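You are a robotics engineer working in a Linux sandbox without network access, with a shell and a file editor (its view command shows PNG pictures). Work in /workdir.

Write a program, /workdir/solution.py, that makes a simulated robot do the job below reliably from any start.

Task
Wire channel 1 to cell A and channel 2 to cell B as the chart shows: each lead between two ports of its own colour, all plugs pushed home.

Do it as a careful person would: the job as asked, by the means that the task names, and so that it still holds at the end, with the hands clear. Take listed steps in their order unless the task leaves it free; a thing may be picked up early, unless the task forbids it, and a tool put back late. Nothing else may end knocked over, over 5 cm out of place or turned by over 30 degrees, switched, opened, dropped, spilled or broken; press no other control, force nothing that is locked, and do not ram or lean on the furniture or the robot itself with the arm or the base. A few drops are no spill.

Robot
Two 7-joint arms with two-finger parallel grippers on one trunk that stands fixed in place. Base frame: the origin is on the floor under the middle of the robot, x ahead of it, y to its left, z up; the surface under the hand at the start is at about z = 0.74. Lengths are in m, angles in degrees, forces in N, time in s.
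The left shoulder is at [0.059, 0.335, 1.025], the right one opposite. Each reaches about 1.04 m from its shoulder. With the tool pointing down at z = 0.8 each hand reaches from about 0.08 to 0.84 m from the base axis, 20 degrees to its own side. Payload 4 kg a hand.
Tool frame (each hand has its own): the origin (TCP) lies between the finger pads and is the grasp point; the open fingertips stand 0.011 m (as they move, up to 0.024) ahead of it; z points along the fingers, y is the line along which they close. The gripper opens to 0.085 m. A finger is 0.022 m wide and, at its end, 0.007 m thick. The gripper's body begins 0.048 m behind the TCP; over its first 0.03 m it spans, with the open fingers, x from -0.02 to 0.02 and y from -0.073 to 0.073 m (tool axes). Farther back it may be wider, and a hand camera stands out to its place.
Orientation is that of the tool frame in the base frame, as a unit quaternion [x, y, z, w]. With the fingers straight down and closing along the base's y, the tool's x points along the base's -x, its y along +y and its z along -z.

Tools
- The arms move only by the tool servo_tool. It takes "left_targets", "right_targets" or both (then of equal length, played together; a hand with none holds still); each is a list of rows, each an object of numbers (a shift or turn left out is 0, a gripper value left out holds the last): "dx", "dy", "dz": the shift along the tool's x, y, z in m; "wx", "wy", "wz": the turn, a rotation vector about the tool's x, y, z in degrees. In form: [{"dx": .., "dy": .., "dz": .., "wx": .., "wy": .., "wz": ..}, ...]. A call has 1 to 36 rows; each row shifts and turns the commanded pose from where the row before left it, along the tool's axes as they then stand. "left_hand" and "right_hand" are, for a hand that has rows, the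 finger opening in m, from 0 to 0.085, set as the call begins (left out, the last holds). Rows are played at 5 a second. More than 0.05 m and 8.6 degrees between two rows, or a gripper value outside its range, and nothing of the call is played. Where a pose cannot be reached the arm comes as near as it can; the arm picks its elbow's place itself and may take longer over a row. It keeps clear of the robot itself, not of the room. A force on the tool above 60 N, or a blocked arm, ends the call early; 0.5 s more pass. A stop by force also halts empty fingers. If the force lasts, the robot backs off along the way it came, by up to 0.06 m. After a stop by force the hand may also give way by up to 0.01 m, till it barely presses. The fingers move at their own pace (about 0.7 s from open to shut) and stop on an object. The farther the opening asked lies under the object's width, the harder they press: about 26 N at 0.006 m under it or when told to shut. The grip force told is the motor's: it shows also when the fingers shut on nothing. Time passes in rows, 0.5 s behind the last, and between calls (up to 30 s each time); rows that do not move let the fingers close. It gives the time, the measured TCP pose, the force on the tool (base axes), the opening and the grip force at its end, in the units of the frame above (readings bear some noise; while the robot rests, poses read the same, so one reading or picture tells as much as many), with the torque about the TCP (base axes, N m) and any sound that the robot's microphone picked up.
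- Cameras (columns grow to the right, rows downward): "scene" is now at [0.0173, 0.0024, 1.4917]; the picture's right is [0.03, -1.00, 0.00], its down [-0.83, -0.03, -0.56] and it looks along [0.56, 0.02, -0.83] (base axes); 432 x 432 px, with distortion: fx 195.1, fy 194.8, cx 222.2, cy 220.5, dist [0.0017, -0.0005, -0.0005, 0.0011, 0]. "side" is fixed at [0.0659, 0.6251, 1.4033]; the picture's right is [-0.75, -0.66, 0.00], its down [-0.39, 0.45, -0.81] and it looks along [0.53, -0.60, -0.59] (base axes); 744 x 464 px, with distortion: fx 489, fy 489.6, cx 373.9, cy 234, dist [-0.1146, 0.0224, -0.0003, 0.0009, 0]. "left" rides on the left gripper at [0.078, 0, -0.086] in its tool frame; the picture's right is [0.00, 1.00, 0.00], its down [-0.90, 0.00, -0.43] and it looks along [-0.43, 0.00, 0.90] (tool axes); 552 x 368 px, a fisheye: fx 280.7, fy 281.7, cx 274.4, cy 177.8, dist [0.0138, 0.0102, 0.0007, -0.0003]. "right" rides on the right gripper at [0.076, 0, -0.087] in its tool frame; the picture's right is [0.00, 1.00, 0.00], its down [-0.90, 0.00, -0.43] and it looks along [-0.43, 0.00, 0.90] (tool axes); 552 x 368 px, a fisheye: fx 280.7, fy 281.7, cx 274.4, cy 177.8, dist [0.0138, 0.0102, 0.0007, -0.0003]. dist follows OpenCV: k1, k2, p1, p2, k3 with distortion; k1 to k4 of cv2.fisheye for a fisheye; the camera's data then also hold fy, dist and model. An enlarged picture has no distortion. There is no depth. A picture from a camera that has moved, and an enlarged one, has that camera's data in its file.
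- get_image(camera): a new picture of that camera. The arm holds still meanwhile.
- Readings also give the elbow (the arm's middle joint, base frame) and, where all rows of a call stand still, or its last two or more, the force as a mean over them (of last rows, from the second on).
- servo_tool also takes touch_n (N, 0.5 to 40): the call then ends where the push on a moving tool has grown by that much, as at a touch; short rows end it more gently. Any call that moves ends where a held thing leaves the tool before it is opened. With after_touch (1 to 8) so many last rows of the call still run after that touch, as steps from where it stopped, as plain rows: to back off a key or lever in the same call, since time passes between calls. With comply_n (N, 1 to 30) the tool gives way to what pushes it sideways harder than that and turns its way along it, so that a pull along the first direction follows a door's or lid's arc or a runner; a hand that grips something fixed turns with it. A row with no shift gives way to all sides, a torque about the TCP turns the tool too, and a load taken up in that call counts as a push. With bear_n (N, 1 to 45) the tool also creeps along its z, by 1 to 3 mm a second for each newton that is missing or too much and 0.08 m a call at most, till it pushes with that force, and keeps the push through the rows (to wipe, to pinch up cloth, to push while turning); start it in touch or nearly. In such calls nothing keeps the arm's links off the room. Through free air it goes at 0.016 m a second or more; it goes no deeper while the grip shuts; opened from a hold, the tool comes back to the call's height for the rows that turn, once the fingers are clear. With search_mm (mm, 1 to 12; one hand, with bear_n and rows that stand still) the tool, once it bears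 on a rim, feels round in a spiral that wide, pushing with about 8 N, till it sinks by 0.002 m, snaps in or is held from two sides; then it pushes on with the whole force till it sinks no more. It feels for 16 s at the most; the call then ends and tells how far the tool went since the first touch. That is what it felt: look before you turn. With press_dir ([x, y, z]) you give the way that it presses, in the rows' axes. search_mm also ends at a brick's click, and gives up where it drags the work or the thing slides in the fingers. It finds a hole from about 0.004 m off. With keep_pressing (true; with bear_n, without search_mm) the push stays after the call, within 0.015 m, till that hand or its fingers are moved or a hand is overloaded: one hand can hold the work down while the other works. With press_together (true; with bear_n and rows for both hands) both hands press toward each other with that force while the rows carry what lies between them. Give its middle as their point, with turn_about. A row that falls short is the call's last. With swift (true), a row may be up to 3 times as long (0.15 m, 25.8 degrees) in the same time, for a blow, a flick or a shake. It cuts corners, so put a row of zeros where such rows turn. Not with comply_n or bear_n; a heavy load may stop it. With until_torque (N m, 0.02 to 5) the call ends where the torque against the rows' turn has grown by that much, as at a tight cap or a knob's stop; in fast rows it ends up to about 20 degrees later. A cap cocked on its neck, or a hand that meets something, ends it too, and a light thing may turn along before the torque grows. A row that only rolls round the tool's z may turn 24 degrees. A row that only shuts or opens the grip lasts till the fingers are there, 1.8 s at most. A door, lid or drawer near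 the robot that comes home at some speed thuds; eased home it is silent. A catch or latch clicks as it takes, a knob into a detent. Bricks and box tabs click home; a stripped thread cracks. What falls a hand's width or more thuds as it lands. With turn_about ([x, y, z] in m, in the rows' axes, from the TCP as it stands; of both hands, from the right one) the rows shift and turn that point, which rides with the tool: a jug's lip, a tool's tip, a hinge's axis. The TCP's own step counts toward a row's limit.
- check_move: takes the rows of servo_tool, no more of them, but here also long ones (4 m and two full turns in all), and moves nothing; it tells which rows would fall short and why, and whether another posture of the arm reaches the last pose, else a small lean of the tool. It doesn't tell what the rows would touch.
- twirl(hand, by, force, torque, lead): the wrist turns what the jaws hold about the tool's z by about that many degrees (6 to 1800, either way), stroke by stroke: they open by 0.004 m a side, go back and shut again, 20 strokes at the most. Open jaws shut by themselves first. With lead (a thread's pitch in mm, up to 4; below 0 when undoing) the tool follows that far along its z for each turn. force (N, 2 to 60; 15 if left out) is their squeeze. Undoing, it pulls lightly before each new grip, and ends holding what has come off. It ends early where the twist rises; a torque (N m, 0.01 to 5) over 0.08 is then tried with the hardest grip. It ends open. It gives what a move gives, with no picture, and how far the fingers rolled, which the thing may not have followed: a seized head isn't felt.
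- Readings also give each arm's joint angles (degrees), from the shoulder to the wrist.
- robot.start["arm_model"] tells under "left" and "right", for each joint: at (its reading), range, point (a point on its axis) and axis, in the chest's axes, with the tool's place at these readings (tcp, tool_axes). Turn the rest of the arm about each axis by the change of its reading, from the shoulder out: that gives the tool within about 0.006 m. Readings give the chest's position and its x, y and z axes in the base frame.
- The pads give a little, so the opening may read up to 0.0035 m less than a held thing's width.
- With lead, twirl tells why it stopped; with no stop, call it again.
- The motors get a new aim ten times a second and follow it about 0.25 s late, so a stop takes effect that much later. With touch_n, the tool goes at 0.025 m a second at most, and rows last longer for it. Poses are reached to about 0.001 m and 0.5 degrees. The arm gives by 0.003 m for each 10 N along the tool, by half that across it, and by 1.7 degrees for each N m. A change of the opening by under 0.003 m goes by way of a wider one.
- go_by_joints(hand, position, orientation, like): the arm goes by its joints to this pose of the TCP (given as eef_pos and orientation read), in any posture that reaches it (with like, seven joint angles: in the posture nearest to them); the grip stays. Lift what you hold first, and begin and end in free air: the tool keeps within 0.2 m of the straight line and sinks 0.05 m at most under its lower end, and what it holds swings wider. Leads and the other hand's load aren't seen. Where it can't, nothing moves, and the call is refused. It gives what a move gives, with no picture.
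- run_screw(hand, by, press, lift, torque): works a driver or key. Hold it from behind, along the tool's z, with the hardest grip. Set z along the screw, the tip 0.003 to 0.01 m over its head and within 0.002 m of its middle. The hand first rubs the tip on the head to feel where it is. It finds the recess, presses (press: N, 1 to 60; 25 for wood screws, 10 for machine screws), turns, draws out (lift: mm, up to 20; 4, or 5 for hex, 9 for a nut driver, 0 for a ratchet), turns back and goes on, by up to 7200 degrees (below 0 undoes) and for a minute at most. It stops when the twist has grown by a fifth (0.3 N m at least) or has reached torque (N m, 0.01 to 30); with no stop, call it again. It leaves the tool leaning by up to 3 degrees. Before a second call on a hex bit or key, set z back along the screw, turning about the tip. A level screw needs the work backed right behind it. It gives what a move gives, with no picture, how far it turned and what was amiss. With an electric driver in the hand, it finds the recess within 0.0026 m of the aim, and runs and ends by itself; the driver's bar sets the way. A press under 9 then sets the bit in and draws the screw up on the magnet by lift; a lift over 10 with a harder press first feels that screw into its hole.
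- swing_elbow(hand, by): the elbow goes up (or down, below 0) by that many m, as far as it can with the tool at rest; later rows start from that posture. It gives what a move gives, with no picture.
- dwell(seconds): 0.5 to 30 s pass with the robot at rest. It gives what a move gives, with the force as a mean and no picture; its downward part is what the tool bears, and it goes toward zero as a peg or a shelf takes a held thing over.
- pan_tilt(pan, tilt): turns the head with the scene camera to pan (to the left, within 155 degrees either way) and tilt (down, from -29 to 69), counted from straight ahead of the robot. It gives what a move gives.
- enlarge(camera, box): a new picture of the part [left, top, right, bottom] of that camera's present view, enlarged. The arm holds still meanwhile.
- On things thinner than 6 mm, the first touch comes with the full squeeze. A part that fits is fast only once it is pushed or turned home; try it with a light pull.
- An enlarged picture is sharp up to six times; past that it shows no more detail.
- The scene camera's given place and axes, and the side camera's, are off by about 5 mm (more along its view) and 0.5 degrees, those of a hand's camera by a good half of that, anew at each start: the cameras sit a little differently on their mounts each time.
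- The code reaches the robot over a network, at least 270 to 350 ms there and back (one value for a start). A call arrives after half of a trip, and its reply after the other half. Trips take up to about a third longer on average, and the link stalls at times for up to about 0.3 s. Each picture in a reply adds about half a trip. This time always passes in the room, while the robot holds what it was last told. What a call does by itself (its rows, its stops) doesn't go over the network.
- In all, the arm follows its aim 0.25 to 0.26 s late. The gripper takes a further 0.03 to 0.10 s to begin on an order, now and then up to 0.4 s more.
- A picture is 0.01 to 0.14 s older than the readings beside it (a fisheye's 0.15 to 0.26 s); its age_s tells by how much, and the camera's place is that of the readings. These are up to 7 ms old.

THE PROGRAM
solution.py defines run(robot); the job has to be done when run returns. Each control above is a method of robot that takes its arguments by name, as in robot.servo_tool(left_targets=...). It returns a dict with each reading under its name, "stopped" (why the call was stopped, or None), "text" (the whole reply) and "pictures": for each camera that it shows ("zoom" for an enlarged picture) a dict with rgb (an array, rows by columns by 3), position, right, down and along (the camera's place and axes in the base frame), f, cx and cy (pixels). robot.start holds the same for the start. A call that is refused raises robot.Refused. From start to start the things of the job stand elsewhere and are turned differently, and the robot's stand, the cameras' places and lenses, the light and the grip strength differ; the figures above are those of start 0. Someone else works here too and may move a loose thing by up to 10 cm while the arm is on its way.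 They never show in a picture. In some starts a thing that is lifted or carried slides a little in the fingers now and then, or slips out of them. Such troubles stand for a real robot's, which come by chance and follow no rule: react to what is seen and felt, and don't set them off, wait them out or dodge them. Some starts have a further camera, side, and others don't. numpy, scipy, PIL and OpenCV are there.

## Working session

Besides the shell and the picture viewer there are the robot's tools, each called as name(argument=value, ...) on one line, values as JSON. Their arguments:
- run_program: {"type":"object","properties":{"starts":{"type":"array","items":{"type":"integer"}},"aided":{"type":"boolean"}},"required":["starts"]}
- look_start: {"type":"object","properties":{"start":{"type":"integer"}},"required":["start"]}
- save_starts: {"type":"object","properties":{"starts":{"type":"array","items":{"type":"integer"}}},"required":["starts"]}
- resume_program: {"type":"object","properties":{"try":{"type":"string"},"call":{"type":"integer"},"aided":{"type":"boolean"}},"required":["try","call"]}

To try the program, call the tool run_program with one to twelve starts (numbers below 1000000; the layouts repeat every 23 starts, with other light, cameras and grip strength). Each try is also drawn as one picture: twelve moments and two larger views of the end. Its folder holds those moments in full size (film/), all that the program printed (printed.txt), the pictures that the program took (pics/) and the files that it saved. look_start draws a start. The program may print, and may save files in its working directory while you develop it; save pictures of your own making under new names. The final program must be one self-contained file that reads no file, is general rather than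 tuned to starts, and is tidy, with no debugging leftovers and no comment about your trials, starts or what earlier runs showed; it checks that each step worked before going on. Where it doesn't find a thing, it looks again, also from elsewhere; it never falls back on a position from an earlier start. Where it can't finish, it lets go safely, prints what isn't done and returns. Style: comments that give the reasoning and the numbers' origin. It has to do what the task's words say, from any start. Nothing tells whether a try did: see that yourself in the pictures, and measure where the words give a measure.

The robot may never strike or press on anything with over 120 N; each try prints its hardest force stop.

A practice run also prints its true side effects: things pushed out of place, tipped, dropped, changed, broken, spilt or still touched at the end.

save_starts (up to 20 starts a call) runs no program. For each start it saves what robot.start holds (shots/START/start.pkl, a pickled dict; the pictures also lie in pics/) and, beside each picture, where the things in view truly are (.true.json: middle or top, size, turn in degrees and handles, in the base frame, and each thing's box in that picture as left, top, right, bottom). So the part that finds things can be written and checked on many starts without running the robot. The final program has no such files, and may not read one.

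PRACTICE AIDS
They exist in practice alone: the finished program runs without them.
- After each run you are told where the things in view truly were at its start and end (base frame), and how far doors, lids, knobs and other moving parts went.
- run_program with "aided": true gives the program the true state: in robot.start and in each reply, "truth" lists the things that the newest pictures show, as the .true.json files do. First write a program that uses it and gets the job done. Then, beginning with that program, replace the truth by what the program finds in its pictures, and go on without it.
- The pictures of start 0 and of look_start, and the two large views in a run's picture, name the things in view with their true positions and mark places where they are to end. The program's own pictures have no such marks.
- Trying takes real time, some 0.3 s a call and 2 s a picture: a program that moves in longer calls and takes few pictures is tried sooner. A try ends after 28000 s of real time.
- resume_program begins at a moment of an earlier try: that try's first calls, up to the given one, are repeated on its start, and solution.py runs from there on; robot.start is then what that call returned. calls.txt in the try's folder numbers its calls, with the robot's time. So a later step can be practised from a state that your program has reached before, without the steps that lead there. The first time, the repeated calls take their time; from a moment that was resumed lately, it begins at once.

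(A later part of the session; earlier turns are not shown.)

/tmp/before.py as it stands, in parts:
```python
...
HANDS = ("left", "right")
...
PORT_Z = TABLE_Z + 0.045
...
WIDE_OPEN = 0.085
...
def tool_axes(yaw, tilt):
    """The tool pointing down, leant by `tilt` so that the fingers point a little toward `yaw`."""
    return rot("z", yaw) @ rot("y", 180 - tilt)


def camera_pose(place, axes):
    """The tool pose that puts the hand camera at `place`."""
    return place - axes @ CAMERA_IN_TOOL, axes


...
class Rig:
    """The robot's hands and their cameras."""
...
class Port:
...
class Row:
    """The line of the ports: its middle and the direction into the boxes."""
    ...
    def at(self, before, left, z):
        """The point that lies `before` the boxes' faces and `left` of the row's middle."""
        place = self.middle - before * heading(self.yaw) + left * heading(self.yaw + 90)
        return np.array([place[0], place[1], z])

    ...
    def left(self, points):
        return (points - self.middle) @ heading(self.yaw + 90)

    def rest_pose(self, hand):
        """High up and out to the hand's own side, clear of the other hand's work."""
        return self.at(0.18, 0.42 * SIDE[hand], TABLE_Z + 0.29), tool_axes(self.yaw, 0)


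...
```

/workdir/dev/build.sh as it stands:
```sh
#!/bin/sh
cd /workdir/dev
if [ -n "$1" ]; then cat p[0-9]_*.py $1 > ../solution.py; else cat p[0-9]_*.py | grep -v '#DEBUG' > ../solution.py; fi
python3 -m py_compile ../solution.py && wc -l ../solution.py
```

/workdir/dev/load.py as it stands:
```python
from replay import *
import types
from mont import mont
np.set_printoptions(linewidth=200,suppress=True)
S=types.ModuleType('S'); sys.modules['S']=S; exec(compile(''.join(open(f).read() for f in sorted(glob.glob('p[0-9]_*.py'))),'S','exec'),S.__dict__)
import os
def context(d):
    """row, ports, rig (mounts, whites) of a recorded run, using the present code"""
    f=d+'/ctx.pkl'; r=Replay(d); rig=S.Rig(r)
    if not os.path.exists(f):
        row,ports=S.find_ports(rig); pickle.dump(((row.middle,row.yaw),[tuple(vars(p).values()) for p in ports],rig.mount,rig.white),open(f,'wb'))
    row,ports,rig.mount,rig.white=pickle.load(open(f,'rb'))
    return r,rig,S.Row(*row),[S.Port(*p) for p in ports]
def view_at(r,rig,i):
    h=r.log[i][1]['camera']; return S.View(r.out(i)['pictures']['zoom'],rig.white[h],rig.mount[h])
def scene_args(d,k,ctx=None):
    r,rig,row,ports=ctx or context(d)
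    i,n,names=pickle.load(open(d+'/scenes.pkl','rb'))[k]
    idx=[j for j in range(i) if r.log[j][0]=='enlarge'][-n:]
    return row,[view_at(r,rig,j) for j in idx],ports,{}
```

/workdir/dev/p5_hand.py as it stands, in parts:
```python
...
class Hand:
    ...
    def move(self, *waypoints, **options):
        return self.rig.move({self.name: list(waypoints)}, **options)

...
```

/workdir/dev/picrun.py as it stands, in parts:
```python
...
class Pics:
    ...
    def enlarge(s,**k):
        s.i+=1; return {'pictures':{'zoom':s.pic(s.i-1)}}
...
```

View /workdir/dev/m.png

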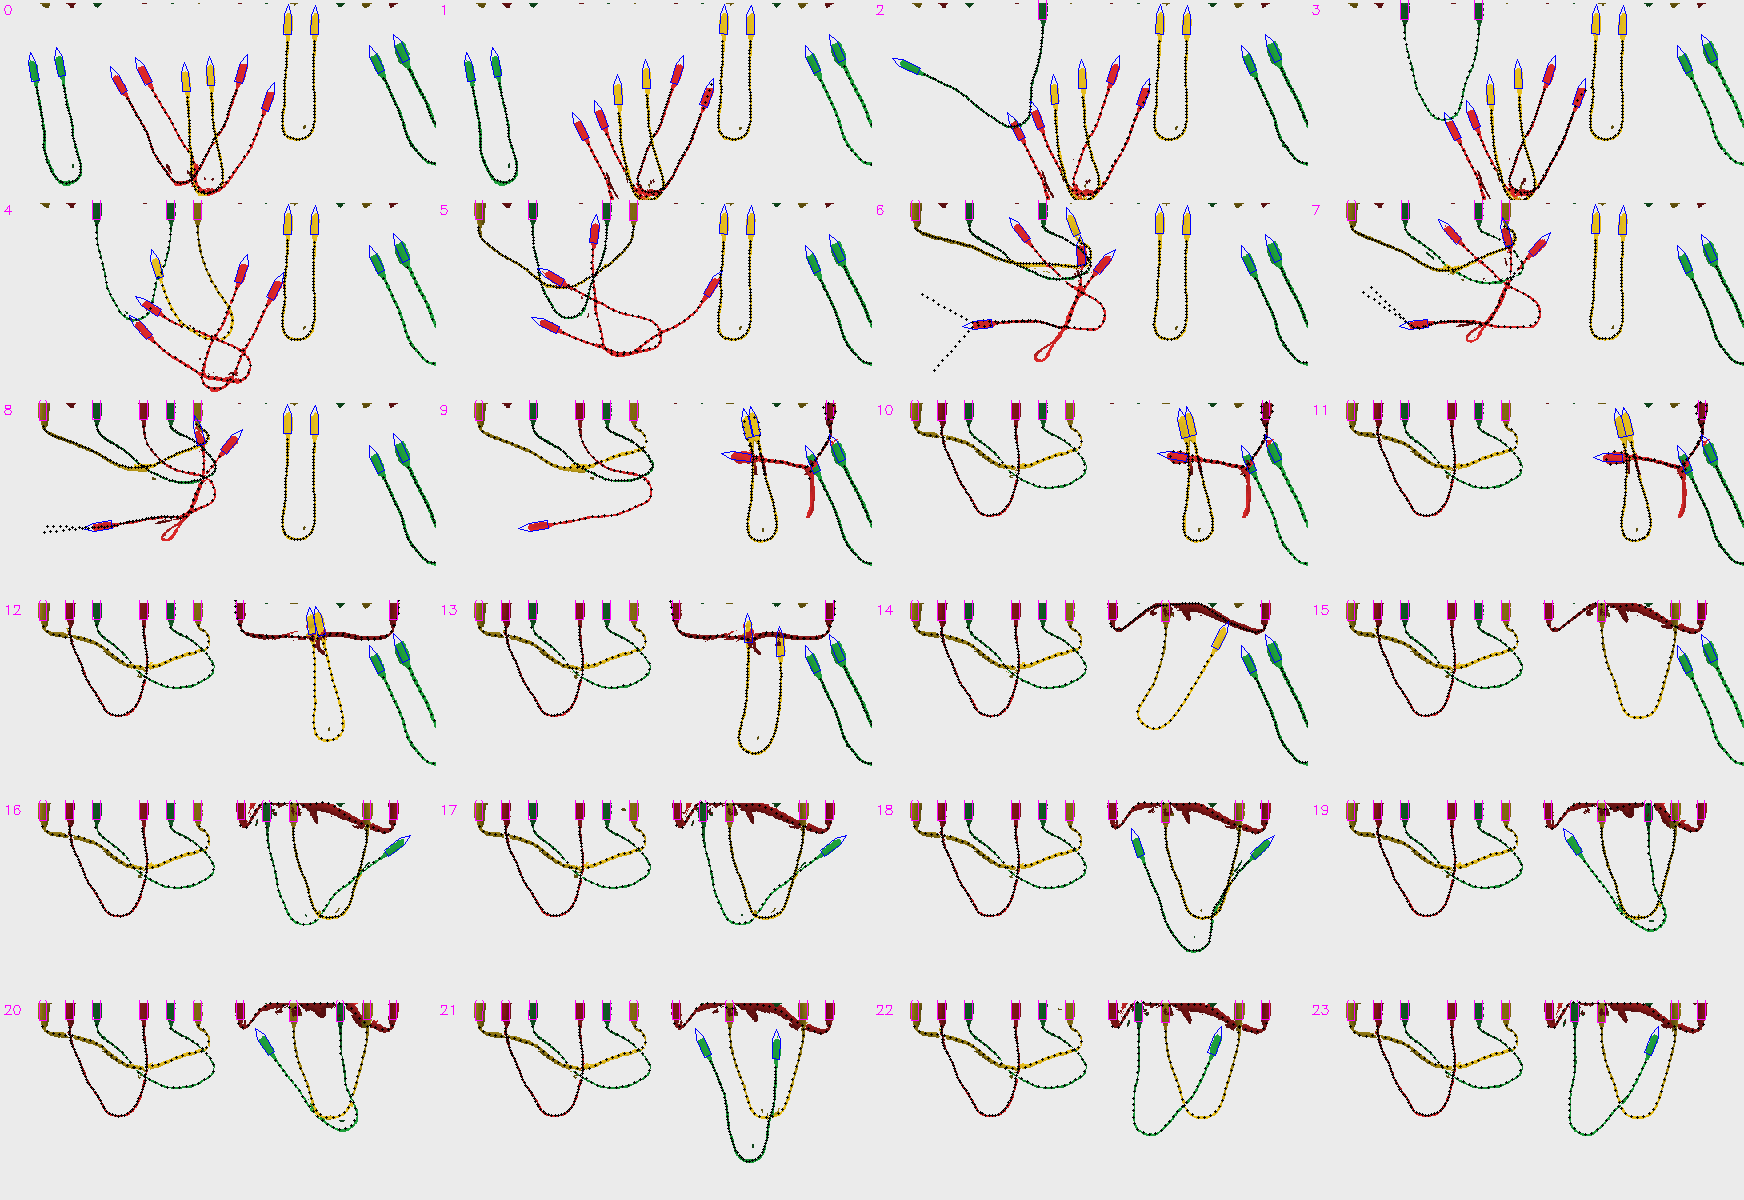

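View /workdir/dev/m3.png

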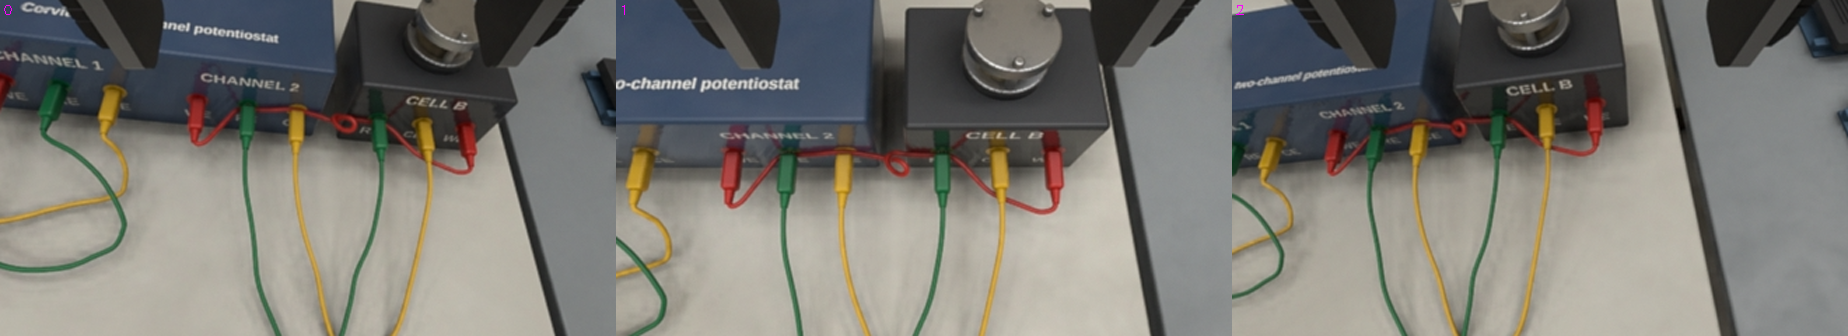

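```bash
cd /workdir/dev && export OMP_NUM_THREADS=1 OPENBLAS_NUM_THREADS=1
python3 - <<'E'
from picrun import *
d='../runs/016_start9219'
L=[l.split() for l in open(d+'/calls.txt') if l[0].isdigit()]
names=[l[3] for l in L]
pat=['servo_tool','enlarge','enlarge']*3
ends=[i for i in range(len(L)-8) if names[i:i+9]==pat]
print([(k,L[i][0],L[i][1]) for k,i in enumerate(ends)][10:22])
r=Pics(d); rig=S.Rig(r); row,ports=S.find_ports(rig)
ctx=dict(row=(row.middle.tolist(),float(row.yaw)),ports=[(p.name,p.hand,p.colour,p.place.tolist(),p.inward.tolist()) for p in ports],mount={h:v.tolist() for h,v in rig.mount.items()},white={h:v.tolist() for h,v in rig.white.items()})
open('ctx9219.py','w').write('\n_CTX = %r\n'%ctx+'''

def find_ports(rig):
    rig.mount = {h: np.array(v) for h, v in _CTX["mount"].items()}
    rig.white = {h: np.float32(v) for h, v in _CTX["white"].items()}
    return Row(np.array(_CTX["row"][0]), _CTX["row"][1]), [Port(n, h, c, np.array(p), np.array(i)) for n, h, c, p, i in _CTX["ports"]]
''')
E
cat > exp1.py <<'E'

def run(robot):
    import pickle
    rig = Rig(robot); row, ports = find_ports(rig); out = []
    for index, port in enumerate(ports):
        other = HANDS[port.hand == "left"]
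        rig.move({port.hand: [camera_pose(row.at(0.055, row.left(port.place), PORT_Z + 0.26), tool_axes(row.yaw, 0))], other: [row.rest_pose(other)]}, rest=2, grip=WIDE_OPEN)
        p = robot.enlarge(camera=port.hand, box=[219, 40, 329, 150])["pictures"]["zoom"]
        out.append((index, dict(p)))
        if "truth" in rig.reading and index in (3, 8): print([(t["name"][0], t["centre"], t.get("yaw"), t.get("corners")) for t in rig.reading["truth"] if "lead" in t["name"]])
    pickle.dump(out, open("close.pkl", "wb"))
E
cat ctx9219.py exp1.py > /tmp/tail.py; ./build.sh /tmp/tail.py
```

```text
[(10, '278', '598.6'), (11, '295', '634.1'), (12, '325', '696.0'), (13, '345', '736.0'), (14, '372', '792.0'), (15, '396', '839.0'), (16, '426', '900.8'), (17, '445', '933.6'), (18, '467', '973.8'), (19, '493', '1024.5'), (20, '512', '1056.4'), (21, '533', '1093.4')]
1706 ../solution.py
```

```bash
cd /workdir/dev && ls -la && wc -l p*.py && cat build.sh && md5sum ../solution.py final_a.py.txt
```

```text
total 2292
drwxr-xr-x 5 agent agent   4096 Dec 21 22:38 .
drwxr-xr-x 8 agent agent   4096 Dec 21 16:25 ..
-rw-r--r-- 1 agent agent   1577 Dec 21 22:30 a.txt
-rw-r--r-- 1 agent agent   1587 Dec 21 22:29 b.txt
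-rwxr-xr-x 1 agent agent    206 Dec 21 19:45 build.sh
-rw-r--r-- 1 agent agent   9678 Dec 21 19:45 c.txt
-rw-r--r-- 1 agent agent   2046 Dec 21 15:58 cam.py
-rw-r--r-- 1 agent agent   2528 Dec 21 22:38 ctx9219.py
-rw-r--r-- 1 agent agent    114 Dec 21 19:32 ed.py
-rw-r--r-- 1 agent agent    704 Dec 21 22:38 exp1.py
-rw-r--r-- 1 agent agent  83823 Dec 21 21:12 final_a.py.txt
-rw-r--r-- 1 agent agent    972 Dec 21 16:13 gather.py
-rw-r--r-- 1 agent agent 118924 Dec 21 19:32 h0.png
-rw-r--r-- 1 agent agent 117675 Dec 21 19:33 h1.png
-rw-r--r-- 1 agent agent    258 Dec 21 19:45 l.txt
-rw-r--r-- 1 agent agent   1811 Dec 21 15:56 lib0.py
-rw-r--r-- 1 agent agent   1067 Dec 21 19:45 load.py
-rw-r--r-- 1 agent agent 420710 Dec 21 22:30 m.png
-rw-r--r-- 1 agent agent 429661 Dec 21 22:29 m2.png
-rw-r--r-- 1 agent agent 766510 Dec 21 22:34 m3.png
-rw-r--r-- 1 agent agent    804 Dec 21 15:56 mont.py
-rw-r--r-- 1 agent agent   4211 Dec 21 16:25 old_p4.py
-rw-r--r-- 1 agent agent   9404 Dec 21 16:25 old_p5.py
-rw-r--r-- 1 agent agent   9830 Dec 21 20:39 p1_base.py
-rw-r--r-- 1 agent agent   8552 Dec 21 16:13 p2_ports.py
-rw-r--r-- 1 agent agent  24759 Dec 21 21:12 p3_scene.py
-rw-r--r-- 1 agent agent  11879 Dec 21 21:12 p4_grasp.py
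-rw-r--r-- 1 agent agent  15251 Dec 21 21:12 p5_hand.py
-rw-r--r-- 1 agent agent  14520 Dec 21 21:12 p6_plan.py
-rw-r--r-- 1 agent agent   1474 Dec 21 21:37 picrun.py
-rw-r--r-- 1 agent agent  51938 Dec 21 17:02 prof
-rw-r--r-- 1 agent agent   3649 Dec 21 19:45 rec.py
-rw-r--r-- 1 agent agent   1641 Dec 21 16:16 replay.py
-rw-r--r-- 1 agent agent    934 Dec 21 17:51 sm.py
-rw-r--r-- 1 agent agent   1589 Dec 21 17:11 t10.py
-rw-r--r-- 1 agent agent    984 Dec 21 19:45 t11.py
-rw-r--r-- 1 agent agent    569 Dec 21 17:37 t12.py
-rw-r--r-- 1 agent agent   1066 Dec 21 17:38 t13.py
-rw-r--r-- 1 agent agent    991 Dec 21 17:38 t14.py
-rw-r--r-- 1 agent agent    328 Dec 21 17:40 t15.py
-rw-r--r-- 1 agent agent    558 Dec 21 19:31 t16.py
-rw-r--r-- 1 agent agent    368 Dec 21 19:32 t17.py
-rw-r--r-- 1 agent agent   1562 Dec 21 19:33 t18.py
-rw-r--r-- 1 agent agent    845 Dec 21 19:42 t19.py
-rw-r--r-- 1 agent agent    968 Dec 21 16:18 t2.py
-rw-r--r-- 1 agent agent    688 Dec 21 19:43 t20.py
-rw-r--r-- 1 agent agent   1626 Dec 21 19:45 t21.py
-rw-r--r-- 1 agent agent   1246 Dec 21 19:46 t22.py
-rw-r--r-- 1 agent agent   1205 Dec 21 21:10 t23.py
-rw-r--r-- 1 agent agent   1292 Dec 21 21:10 t24.py
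-rw-r--r-- 1 agent agent   1409 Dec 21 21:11 t25.py
-rw-r--r-- 1 agent agent    438 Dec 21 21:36 t26.py
-rw-r--r-- 1 agent agent    519 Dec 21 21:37 t27.py
-rw-r--r-- 1 agent agent    431 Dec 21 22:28 t28.py
-rw-r--r-- 1 agent agent    713 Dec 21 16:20 t3.py
-rw-r--r-- 1 agent agent    742 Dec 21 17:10 t4.py
-rw-r--r-- 1 agent agent    867 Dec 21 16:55 t5.py
-rw-r--r-- 1 agent agent   1008 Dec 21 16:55 t6.py
-rw-r--r-- 1 agent agent    715 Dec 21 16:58 t7.py
-rw-r--r-- 1 agent agent    843 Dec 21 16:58 t8.py
-rw-r--r-- 1 agent agent    673 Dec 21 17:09 t9.py
-rw-r--r-- 1 agent agent   2273 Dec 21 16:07 t_ba.py
-rw-r--r-- 1 agent agent   1377 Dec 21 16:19 t_dims.py
-rw-r--r-- 1 agent agent    904 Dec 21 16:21 t_scene.py
drwxr-xr-x 2 agent agent   4096 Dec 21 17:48 v1
drwxr-xr-x 2 agent agent   4096 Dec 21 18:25 v2
drwxr-xr-x 2 agent agent   4096 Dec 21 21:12 v3
  236 p1_base.py
  179 p2_ports.py
  466 p3_scene.py
  226 p4_grasp.py
  300 p5_hand.py
  280 p6_plan.py
   25 picrun.py
 1712 total
#!/bin/sh
cd /workdir/dev
if [ -n "$1" ]; then cat p[0-9]_*.py $1 > ../solution.py; else cat p[0-9]_*.py | grep -v '#DEBUG' > ../solution.py; fi
python3 -m py_compile ../solution.py && wc -l ../solution.py
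f3d57be3d53c518cfe7047c29343d254  ../solution.py
33b8e4022d91b60ba1f50b6abcdaded5  final_a.py.txt
```

```bash
cd /workdir/dev && cat p1_base.py p2_ports.py
```

```text
"""Wires channel 1 to cell A and channel 2 to cell B with six banana patch leads.

The chart joins WE to WE (red), RE to RE (green) and CE to CE (yellow). Seen from the robot the
ports stand in one row: cell A, channel 1, channel 2, cell B. The left hand serves the left six
ports and the right hand the right six; where one cannot reach, the other steps in.

The program measures the ports, and with them how each hand camera sits on its mount. Then, for
every plug, it surveys the table anew in stereo, follows the cables to see which plugs belong
together, chooses a plug and a free grasp, and feels the plug into its port until it snaps home.
Plugs that are hard to grasp, or that a finished lead would bury, are first laid elsewhere. After
any setback, such as a slip or a lead that has moved, the hand lets go and the next survey decides
afresh. The job ends with a survey that shows every lead between its two ports.

Lengths are in metres, angles in degrees, forces in newtons.
"""
import itertools
from collections import Counter
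from dataclasses import dataclass, replace

import cv2
import numpy as np
from scipy.ndimage import median_filter
from scipy.optimize import least_squares
from scipy.spatial.transform import Rotation

HANDS = ("left", "right")
SIDE = {"left": 1, "right": -1}
UP = np.array([0.0, 0.0, 1.0])

# The equipment, measured in close pictures.
TABLE_Z = 0.74
BENCH_DEPTH = 0.30
PORT_Z = TABLE_Z + 0.045
BOX_TOP_Z = TABLE_Z + 0.097
CELL_TOP_Z = TABLE_Z + 0.135
RING_RADIUS = 0.009
PORT_PITCH = 0.042
# Middles of the four port triples, to the left of the row's middle; only a guide for finding them.
TRIPLE_OFFSETS = np.array([0.2325, 0.0755, -0.0755, -0.2325])
PLUG_WIDTH = 0.012
BODY_LENGTH = 0.030
PIN_LENGTH = 0.018
SLEEVE_LENGTH = 0.010
CABLE_RADIUS = 0.0018
CABLE_LENGTH = 0.345
LYING_Z = TABLE_Z + PLUG_WIDTH / 2
# From the middle of a plug's body to the tip of its pin, and back to where its cable starts.
TIP_AHEAD = BODY_LENGTH / 2 + PIN_LENGTH
TAIL_BEHIND = BODY_LENGTH / 2 + SLEEVE_LENGTH

# After white balance: hue, its tolerance, and the saturation of a pixel that the colour half
# covers on the pale bench. Brass pins count as yellow.
HUES = {"red": (1, 17, 0.30), "green": (145, 30, 0.18), "yellow": (45, 13, 0.32)}
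COLOURS = tuple(HUES)

# The hand: nominal camera place in the tool frame, its lean from the tool's z, and how far the
# nearly shut fingertips stand ahead of the TCP.
CAMERA_IN_TOOL = np.array([0.077, 0.0, -0.0866])
CAMERA_LEAN = 25.5
FINGER_AHEAD = 0.024
FINGER_WIDTH = 0.022
WIDE_OPEN = 0.085

# Parts of a hand camera's picture. Enlarged pictures are sharper and free of distortion.
WIDE_BOX = [96, 0, 456, 240]
GRIP_BOX = [211, 160, 341, 290]


def unit(vector):
    return vector / np.linalg.norm(vector, axis=-1, keepdims=True)


def rot(axis, degrees):
    return Rotation.from_euler(axis, degrees, degrees=True).as_matrix()


def heading(yaw):
    return np.array([np.cos(np.radians(yaw)), np.sin(np.radians(yaw)), 0.0])


def yaw_of(direction):
    return float(np.degrees(np.arctan2(direction[1], direction[0])))


def wrap(degrees):
    return (degrees + 180) % 360 - 180


def tool_axes(yaw, tilt):
    """The tool pointing down, leant by `tilt` so that the fingers point a little toward `yaw`."""
    return rot("z", yaw) @ rot("y", 180 - tilt)


def camera_pose(place, axes):
    """The tool pose that puts the hand camera at `place`."""
    return place - axes @ CAMERA_IN_TOOL, axes


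class GiveUp(Exception):
    """The job cannot go on; the message says why."""


# ------------------------------------------------------------------------------------ pictures

class View:
    """An enlarged picture of a hand camera: pinhole geometry and colour classes."""

    def __init__(self, picture, white, mount):
        rgb = np.asarray(picture["rgb"], np.float32)
        self.focal = float(picture["f"])
        self.centre = np.array([picture["cx"], picture["cy"]], float)
        self.told_origin = np.array(picture["position"], float)
        told = np.array([picture["right"], picture["down"], picture["along"]], float).T
        self.told_axes = Rotation.from_matrix(told).as_matrix()
        self.remount(mount)

        if white is None:
            # The bench is the brightest grey thing in a wide picture, so it shows the colour cast.
            darkest = rgb.min(axis=2)
            white = np.median(rgb[darkest >= np.percentile(darkest, 80)], axis=0)
        self.white = white
        balanced = cv2.GaussianBlur(rgb, (0, 0), 0.6) / white
        hue, saturation, self.value = cv2.split(cv2.cvtColor(balanced, cv2.COLOR_RGB2HSV))
        self.chroma = saturation * self.value
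        # Dark pixels have a noisy hue, so a colour also needs some chroma.
        lit = np.clip((self.chroma - 0.04) / 0.04, 0, 1)
        self.cover = {colour: lit * (np.abs(wrap(hue - middle)) < spread) * np.clip(saturation / half - 0.5, 0, 1)
                      for colour, (middle, spread, half) in HUES.items()}

    def remount(self, mount):
        """Corrects the told pose by a shift and a rotation vector, both in the camera's axes."""
        self.origin = self.told_origin + self.told_axes @ mount[:3]
        self.axes = self.told_axes @ Rotation.from_rotvec(mount[3:]).as_matrix()

    def project(self, points):
        local = (points - self.origin) @ self.axes
        return local[..., :2] / np.maximum(local[..., 2:], 1e-3) * self.focal + self.centre

    def scale(self, points):
        """Pixels per metre at points."""
        return self.focal / np.maximum((points - self.origin) @ self.axes[:, 2], 1e-3)

    def ray(self, pixel):
        return unit(self.axes @ np.append((pixel - self.centre) / self.focal, 1.0))

    def shows(self, point, margin=0):
        pixel = self.project(point)
        return bool(np.all(pixel > margin) and np.all(pixel < np.array(self.value.shape[::-1]) - margin))

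    def rectify(self, image, corner, right, down, size):
        """Resamples `image` on the world grid corner + column * right + row * down."""
        lens = np.array([[self.focal, 0, self.centre[0]], [0, self.focal, self.centre[1]], [0, 0, 1]])
        homography = lens @ self.axes.T @ np.column_stack([right, down, corner - self.origin])
        return cv2.warpPerspective(image, homography, size, flags=cv2.INTER_LINEAR | cv2.WARP_INVERSE_MAP)


# -------------------------------------------------------------------------------------- motion

def rows_along(pose, waypoints, counts):
    """Servo rows that lead from `pose` through the waypoints, each leg in `count` equal rows."""
    place, axes = pose
    rows = []
    for (goal, goal_axes), count in zip(waypoints, counts):
        shift = (goal - place) / count
        turn = Rotation.from_matrix(axes.T @ goal_axes).as_rotvec(degrees=True) / count
        for _ in range(count):
            values = np.concatenate([axes.T @ shift, turn])
            rows.append(dict(zip(("dx", "dy", "dz", "wx", "wy", "wz"), map(float, values))))
            axes = axes @ Rotation.from_rotvec(turn, degrees=True).as_matrix()
        place = goal
    return rows


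def row_counts(pose, waypoints, step):
    """Rows needed for each leg; 7 degrees a row stays under the servo's limit of 8.6."""
    counts = []
    for (place, axes), (goal, goal_axes) in zip([pose] + waypoints, waypoints):
        angle = np.degrees(Rotation.from_matrix(axes.T @ goal_axes).magnitude())
        counts.append(int(max(1, np.ceil(np.linalg.norm(goal - place) / step), np.ceil(angle / 7))))
    return counts


class Rig:
    """The robot's hands and their cameras."""

    STILL = {"dx": 0.0}
    MOST_ROWS = 36

    def __init__(self, robot):
        self.robot = robot
        self.reading = robot.start
        self.white = dict.fromkeys(HANDS)
        self.mount = {hand: np.zeros(6) for hand in HANDS}

    def pose(self, hand):
        return (np.array(self.reading[hand + "_eef_pos"]),
                Rotation.from_quat(self.reading[hand + "_orientation"]).as_matrix())

    def force(self, hand):
        return np.array(self.reading[hand + "_wrist_force"])

    def opening(self, hand):
        return self.reading[hand + "_gripper_width"]

    def servo(self, rows, **options):
        """Plays rows ({hand: rows}), in several calls if need be. False if it was stopped."""
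        for first in range(0, len(next(iter(rows.values()))), self.MOST_ROWS):
            targets = {hand + "_targets": part[first:first + self.MOST_ROWS] for hand, part in rows.items()}
            self.reading = self.robot.servo_tool(**targets, **options)
            if self.reading["stopped"]:
                return False
        return True

    def move(self, paths, step=0.04, grip=None, rest=1, **options):
        """Leads hands through waypoints ({hand: [(place, axes), ...]}, of equal number) together."""
        counts = np.max([row_counts(self.pose(hand), path, step) for hand, path in paths.items()], axis=0)
        rows = {hand: rows_along(self.pose(hand), path, counts) + [self.STILL] * rest
                for hand, path in paths.items()}
        if grip is not None:
            options.update({hand + "_hand": grip for hand in paths})
        return self.servo(rows, **options)

    def settle(self, hand, goal, within):
        """Joint friction leaves a move up to 2 mm short; small extra moves take that out."""
        for _ in range(3):
            if np.linalg.norm(self.pose(hand)[0] - goal[0]) > within:
                self.move({hand: [goal]})

    def grip(self, hand, opening):
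        self.servo({hand: [self.STILL]}, **{hand + "_hand": opening})

    def look(self, hand, box):
        picture = self.robot.enlarge(camera=hand, box=box)["pictures"]["zoom"]
        view = View(picture, self.white[hand], self.mount[hand])
        self.white[hand] = view.white
        return view


# --------------------------------------------------------------------------------------- ports

@dataclass(eq=False)
class Port:
    name: str
    hand: str
    colour: str
    place: np.ndarray
    inward: np.ndarray


@dataclass
class Row:
    """The line of the ports: its middle and the direction into the boxes."""
    middle: np.ndarray
    yaw: float

    def at(self, before, left, z):
        """The point that lies `before` the boxes' faces and `left` of the row's middle."""
        place = self.middle - before * heading(self.yaw) + left * heading(self.yaw + 90)
        return np.array([place[0], place[1], z])

    def before(self, points):
        return (self.middle - points) @ heading(self.yaw)

    def left(self, points):
        return (points - self.middle) @ heading(self.yaw + 90)

    def rest_pose(self, hand):
        """High up and out to the hand's own side, clear of the other hand's work."""
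        return self.at(0.18, 0.42 * SIDE[hand], TABLE_Z + 0.29), tool_axes(self.yaw, 0)


def triple(middle, yaw):
    """The three ports about a middle one, from left to right."""
    return middle + np.outer([PORT_PITCH, 0, -PORT_PITCH], heading(yaw + 90))


def ring_blobs(view):
    """Places at port height of coloured blobs that have a ring's size and a dark surround."""
    places = []
    for colour in COLOURS:
        count, labels, stats, centres = cv2.connectedComponentsWithStats(np.uint8(view.cover[colour] > 0.5))
        for label in range(1, count):
            left, top, wide, high, area = stats[label]
            ray = view.ray(centres[label])
            if ray[2] > -0.15:
                continue
            place = view.origin + ray * (PORT_Z - view.origin[2]) / ray[2]
            across = 2 * RING_RADIUS * view.scale(place)
            around = np.s_[max(top - 4, 0):top + high + 4, max(left - 4, 0):left + wide + 4]
            if (0.65 * across < max(wide, high) < 1.6 * across and area > 0.2 * across ** 2
                    and np.median(view.value[around][labels[around] != label]) < 0.6):
                places.append(place)
    return places


def fit_row(blobs):
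    """The row of twelve ports that explains most blobs, and about how many ports it meets."""
    offsets = np.add.outer(TRIPLE_OFFSETS, [PORT_PITCH, 0, -PORT_PITCH]).ravel()
    best = (None, 0.0)
    for first, second in itertools.combinations(blobs, 2):
        span = first - second
        if np.linalg.norm(span) < 0.15 or abs(span[0]) > abs(span[1]):
            continue
        left = unit(span) * np.sign(span[1])
        for offset in offsets:
            ports = first + np.outer(offsets - offset, left)
            miss = np.linalg.norm(ports[:, None] - np.array(blobs), axis=2).min(axis=1)
            met = np.maximum(0, 1 - (miss / 0.018) ** 2).sum()
            if met > best[1]:
                best = (Row(ports.mean(axis=0), yaw_of(left) - 90), met)
    return best


def find_row(rig):
    """Looks ahead with both hands, then from other places, until the row is plain."""
    blobs = []
    for ahead, aside, tilt in ((0.50, 0.17, 25), (0.56, 0.25, 22), (0.44, 0.15, 12), (0.50, 0.36, 25)):
        rig.move({hand: [(np.array([ahead, aside * SIDE[hand], TABLE_Z + 0.30]), tool_axes(0, tilt))]
                  for hand in HANDS}, grip=WIDE_OPEN, rest=2)
        for hand in HANDS:
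            blobs += ring_blobs(rig.look(hand, WIDE_BOX))
        row, met = fit_row(blobs)
        # Half the row, shifted onto the other half, meets up to nine ports; so ask for more.
        if met > 9.5:
            return row
    raise GiveUp("the row of ports was not found")


def ring_in(view, guess, yaw):
    """Colour and pixel of the ring near `guess`, from its outline on the box's face, or None."""
    reach, grain = 0.022, 0.0004
    size = int(2 * reach / grain)
    right, down = grain * heading(yaw - 90), -grain * UP
    corner = guess - size / 2 * (right + down)
    chroma = view.rectify(view.chroma, corner, right, down, (size, size))
    for colour in COLOURS:
        mask = view.rectify(view.cover[colour], corner, right, down, (size, size)) > 0.5
        if mask.sum() * grain ** 2 < RING_RADIUS ** 2:
            continue
        # Reflections on the glossy face have the rings' hues but are much dimmer.
        mask &= chroma > 0.55 * np.percentile(chroma[mask], 75)
        for outline in cv2.findContours(np.uint8(mask), cv2.RETR_EXTERNAL, cv2.CHAIN_APPROX_NONE)[0]:
            if len(outline) < 60:
                continue
            (column, line), diameters, _ = cv2.fitEllipse(outline)
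            radii = np.array(diameters) * grain / 2
            fill = cv2.contourArea(outline) * grain ** 2 / (np.pi * radii.prod())
            if np.abs(radii - RING_RADIUS).max() < 0.0013 and abs(fill - 1) < 0.03:
                return colour, view.project(corner + column * right + line * down)
    return None


def adjust(views, middles, yaw):
    """Fits the camera's mounting error and two port triples to the rings seen in `views`.

    Returns the mounting error, the triples' middles, the row's yaw, the colours seen at each of
    the six ports and the mean miss in pixels.
    """
    guesses = np.concatenate([triple(middle, yaw) for middle in middles])
    seen = [(view, index, *ring) for view in views for index, guess in enumerate(guesses)
            if (ring := ring_in(view, guess, yaw))]

    def misses(x):
        for view in views:
            view.remount(x[:6])
        ports = np.concatenate([triple(np.append(xy, PORT_Z), x[10]) for xy in x[6:10].reshape(2, 2)])
        # The mount is told to about 3 mm and 0.3 degrees, a ring found to about 0.2 pixels.
        return np.concatenate([view.project(ports[index]) - pixel for view, index, _, pixel in seen]
                              + [0.2 * x[:3] / 0.003, 0.2 * x[3:6] / 0.005])

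    fit = least_squares(misses, np.concatenate([np.zeros(6), middles[:, :2].ravel(), [yaw]]),
                        x_scale=[0.001] * 10 + [0.1], loss="soft_l1", f_scale=0.4)
    colours = [[colour for _, at, colour, _ in seen if at == index] for index in range(6)]
    middles = np.column_stack([fit.x[6:10].reshape(2, 2), [PORT_Z] * 2])
    return fit.x[:6], middles, fit.x[10], colours, np.abs(misses(fit.x)).mean()


def measure_ports(rig, row, hand):
    """Finds the hand's six ports and calibrates its camera on them.

    The told camera pose is several millimetres off, more than a pin has room in its hole. That
    error turns with the hand while the ports stay put, so views from several sides separate them.
    """
    names = ("cell A", "channel 1") if hand == "left" else ("channel 2", "cell B")
    offsets = TRIPLE_OFFSETS[:2] if hand == "left" else TRIPLE_OFFSETS[2:]
    middles, yaw = np.array([row.at(0, offset, PORT_Z) for offset in offsets]), row.yaw
    other = HANDS[hand == "left"]
    # Turn of the hand, its tilt, and the camera's elevation and distance as seen from the ports.
    stands = [(0, 10, 58, 0.27), (-28, 25, 44, 0.24), (0, 42, 28, 0.22), (28, 25, 44, 0.24),
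              (14, 35, 36, 0.22), (-14, 18, 50, 0.23), (-18, 38, 32, 0.23)]
    views = []
    for turn, tilt, elevation, distance in stands:
        back = UP * np.sin(np.radians(elevation)) - heading(yaw + turn) * np.cos(np.radians(elevation))
        stand = camera_pose(middles.mean(axis=0) + distance * back, tool_axes(yaw + turn, tilt))
        rig.move({hand: [stand], other: [row.rest_pose(other)]}, rest=2)
        views.append(rig.look(hand, WIDE_BOX))
        if len(views) < 4:
            continue
        # The second pass looks for the rings again where the first one put them.
        for _ in range(2):
            rig.mount[hand], middles, yaw, seen, miss = adjust(views, middles, yaw)
        colours = [max(COLOURS, key=votes.count) for votes in seen]
        if (miss < 0.4 and sum(map(len, seen)) >= 18 and all(seen)
                and set(colours[:3]) == set(colours[3:]) == set(COLOURS)):
            places = np.concatenate([triple(middle, yaw) for middle in middles])
            return [Port(f"{colour} port of {names[index // 3]}", hand, colour, place, heading(yaw))
                    for index, (colour, place) in enumerate(zip(colours, places))]
    raise GiveUp(f"the ports of {names[0]} and {names[1]} could not be measured")


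def find_ports(rig):
    row = find_row(rig)
    ports = [port for hand in HANDS for port in measure_ports(rig, row, hand)]
    middle = np.mean([port.place for port in ports], axis=0)
    return Row(middle, yaw_of(ports[0].place - ports[-1].place) - 90), ports
```

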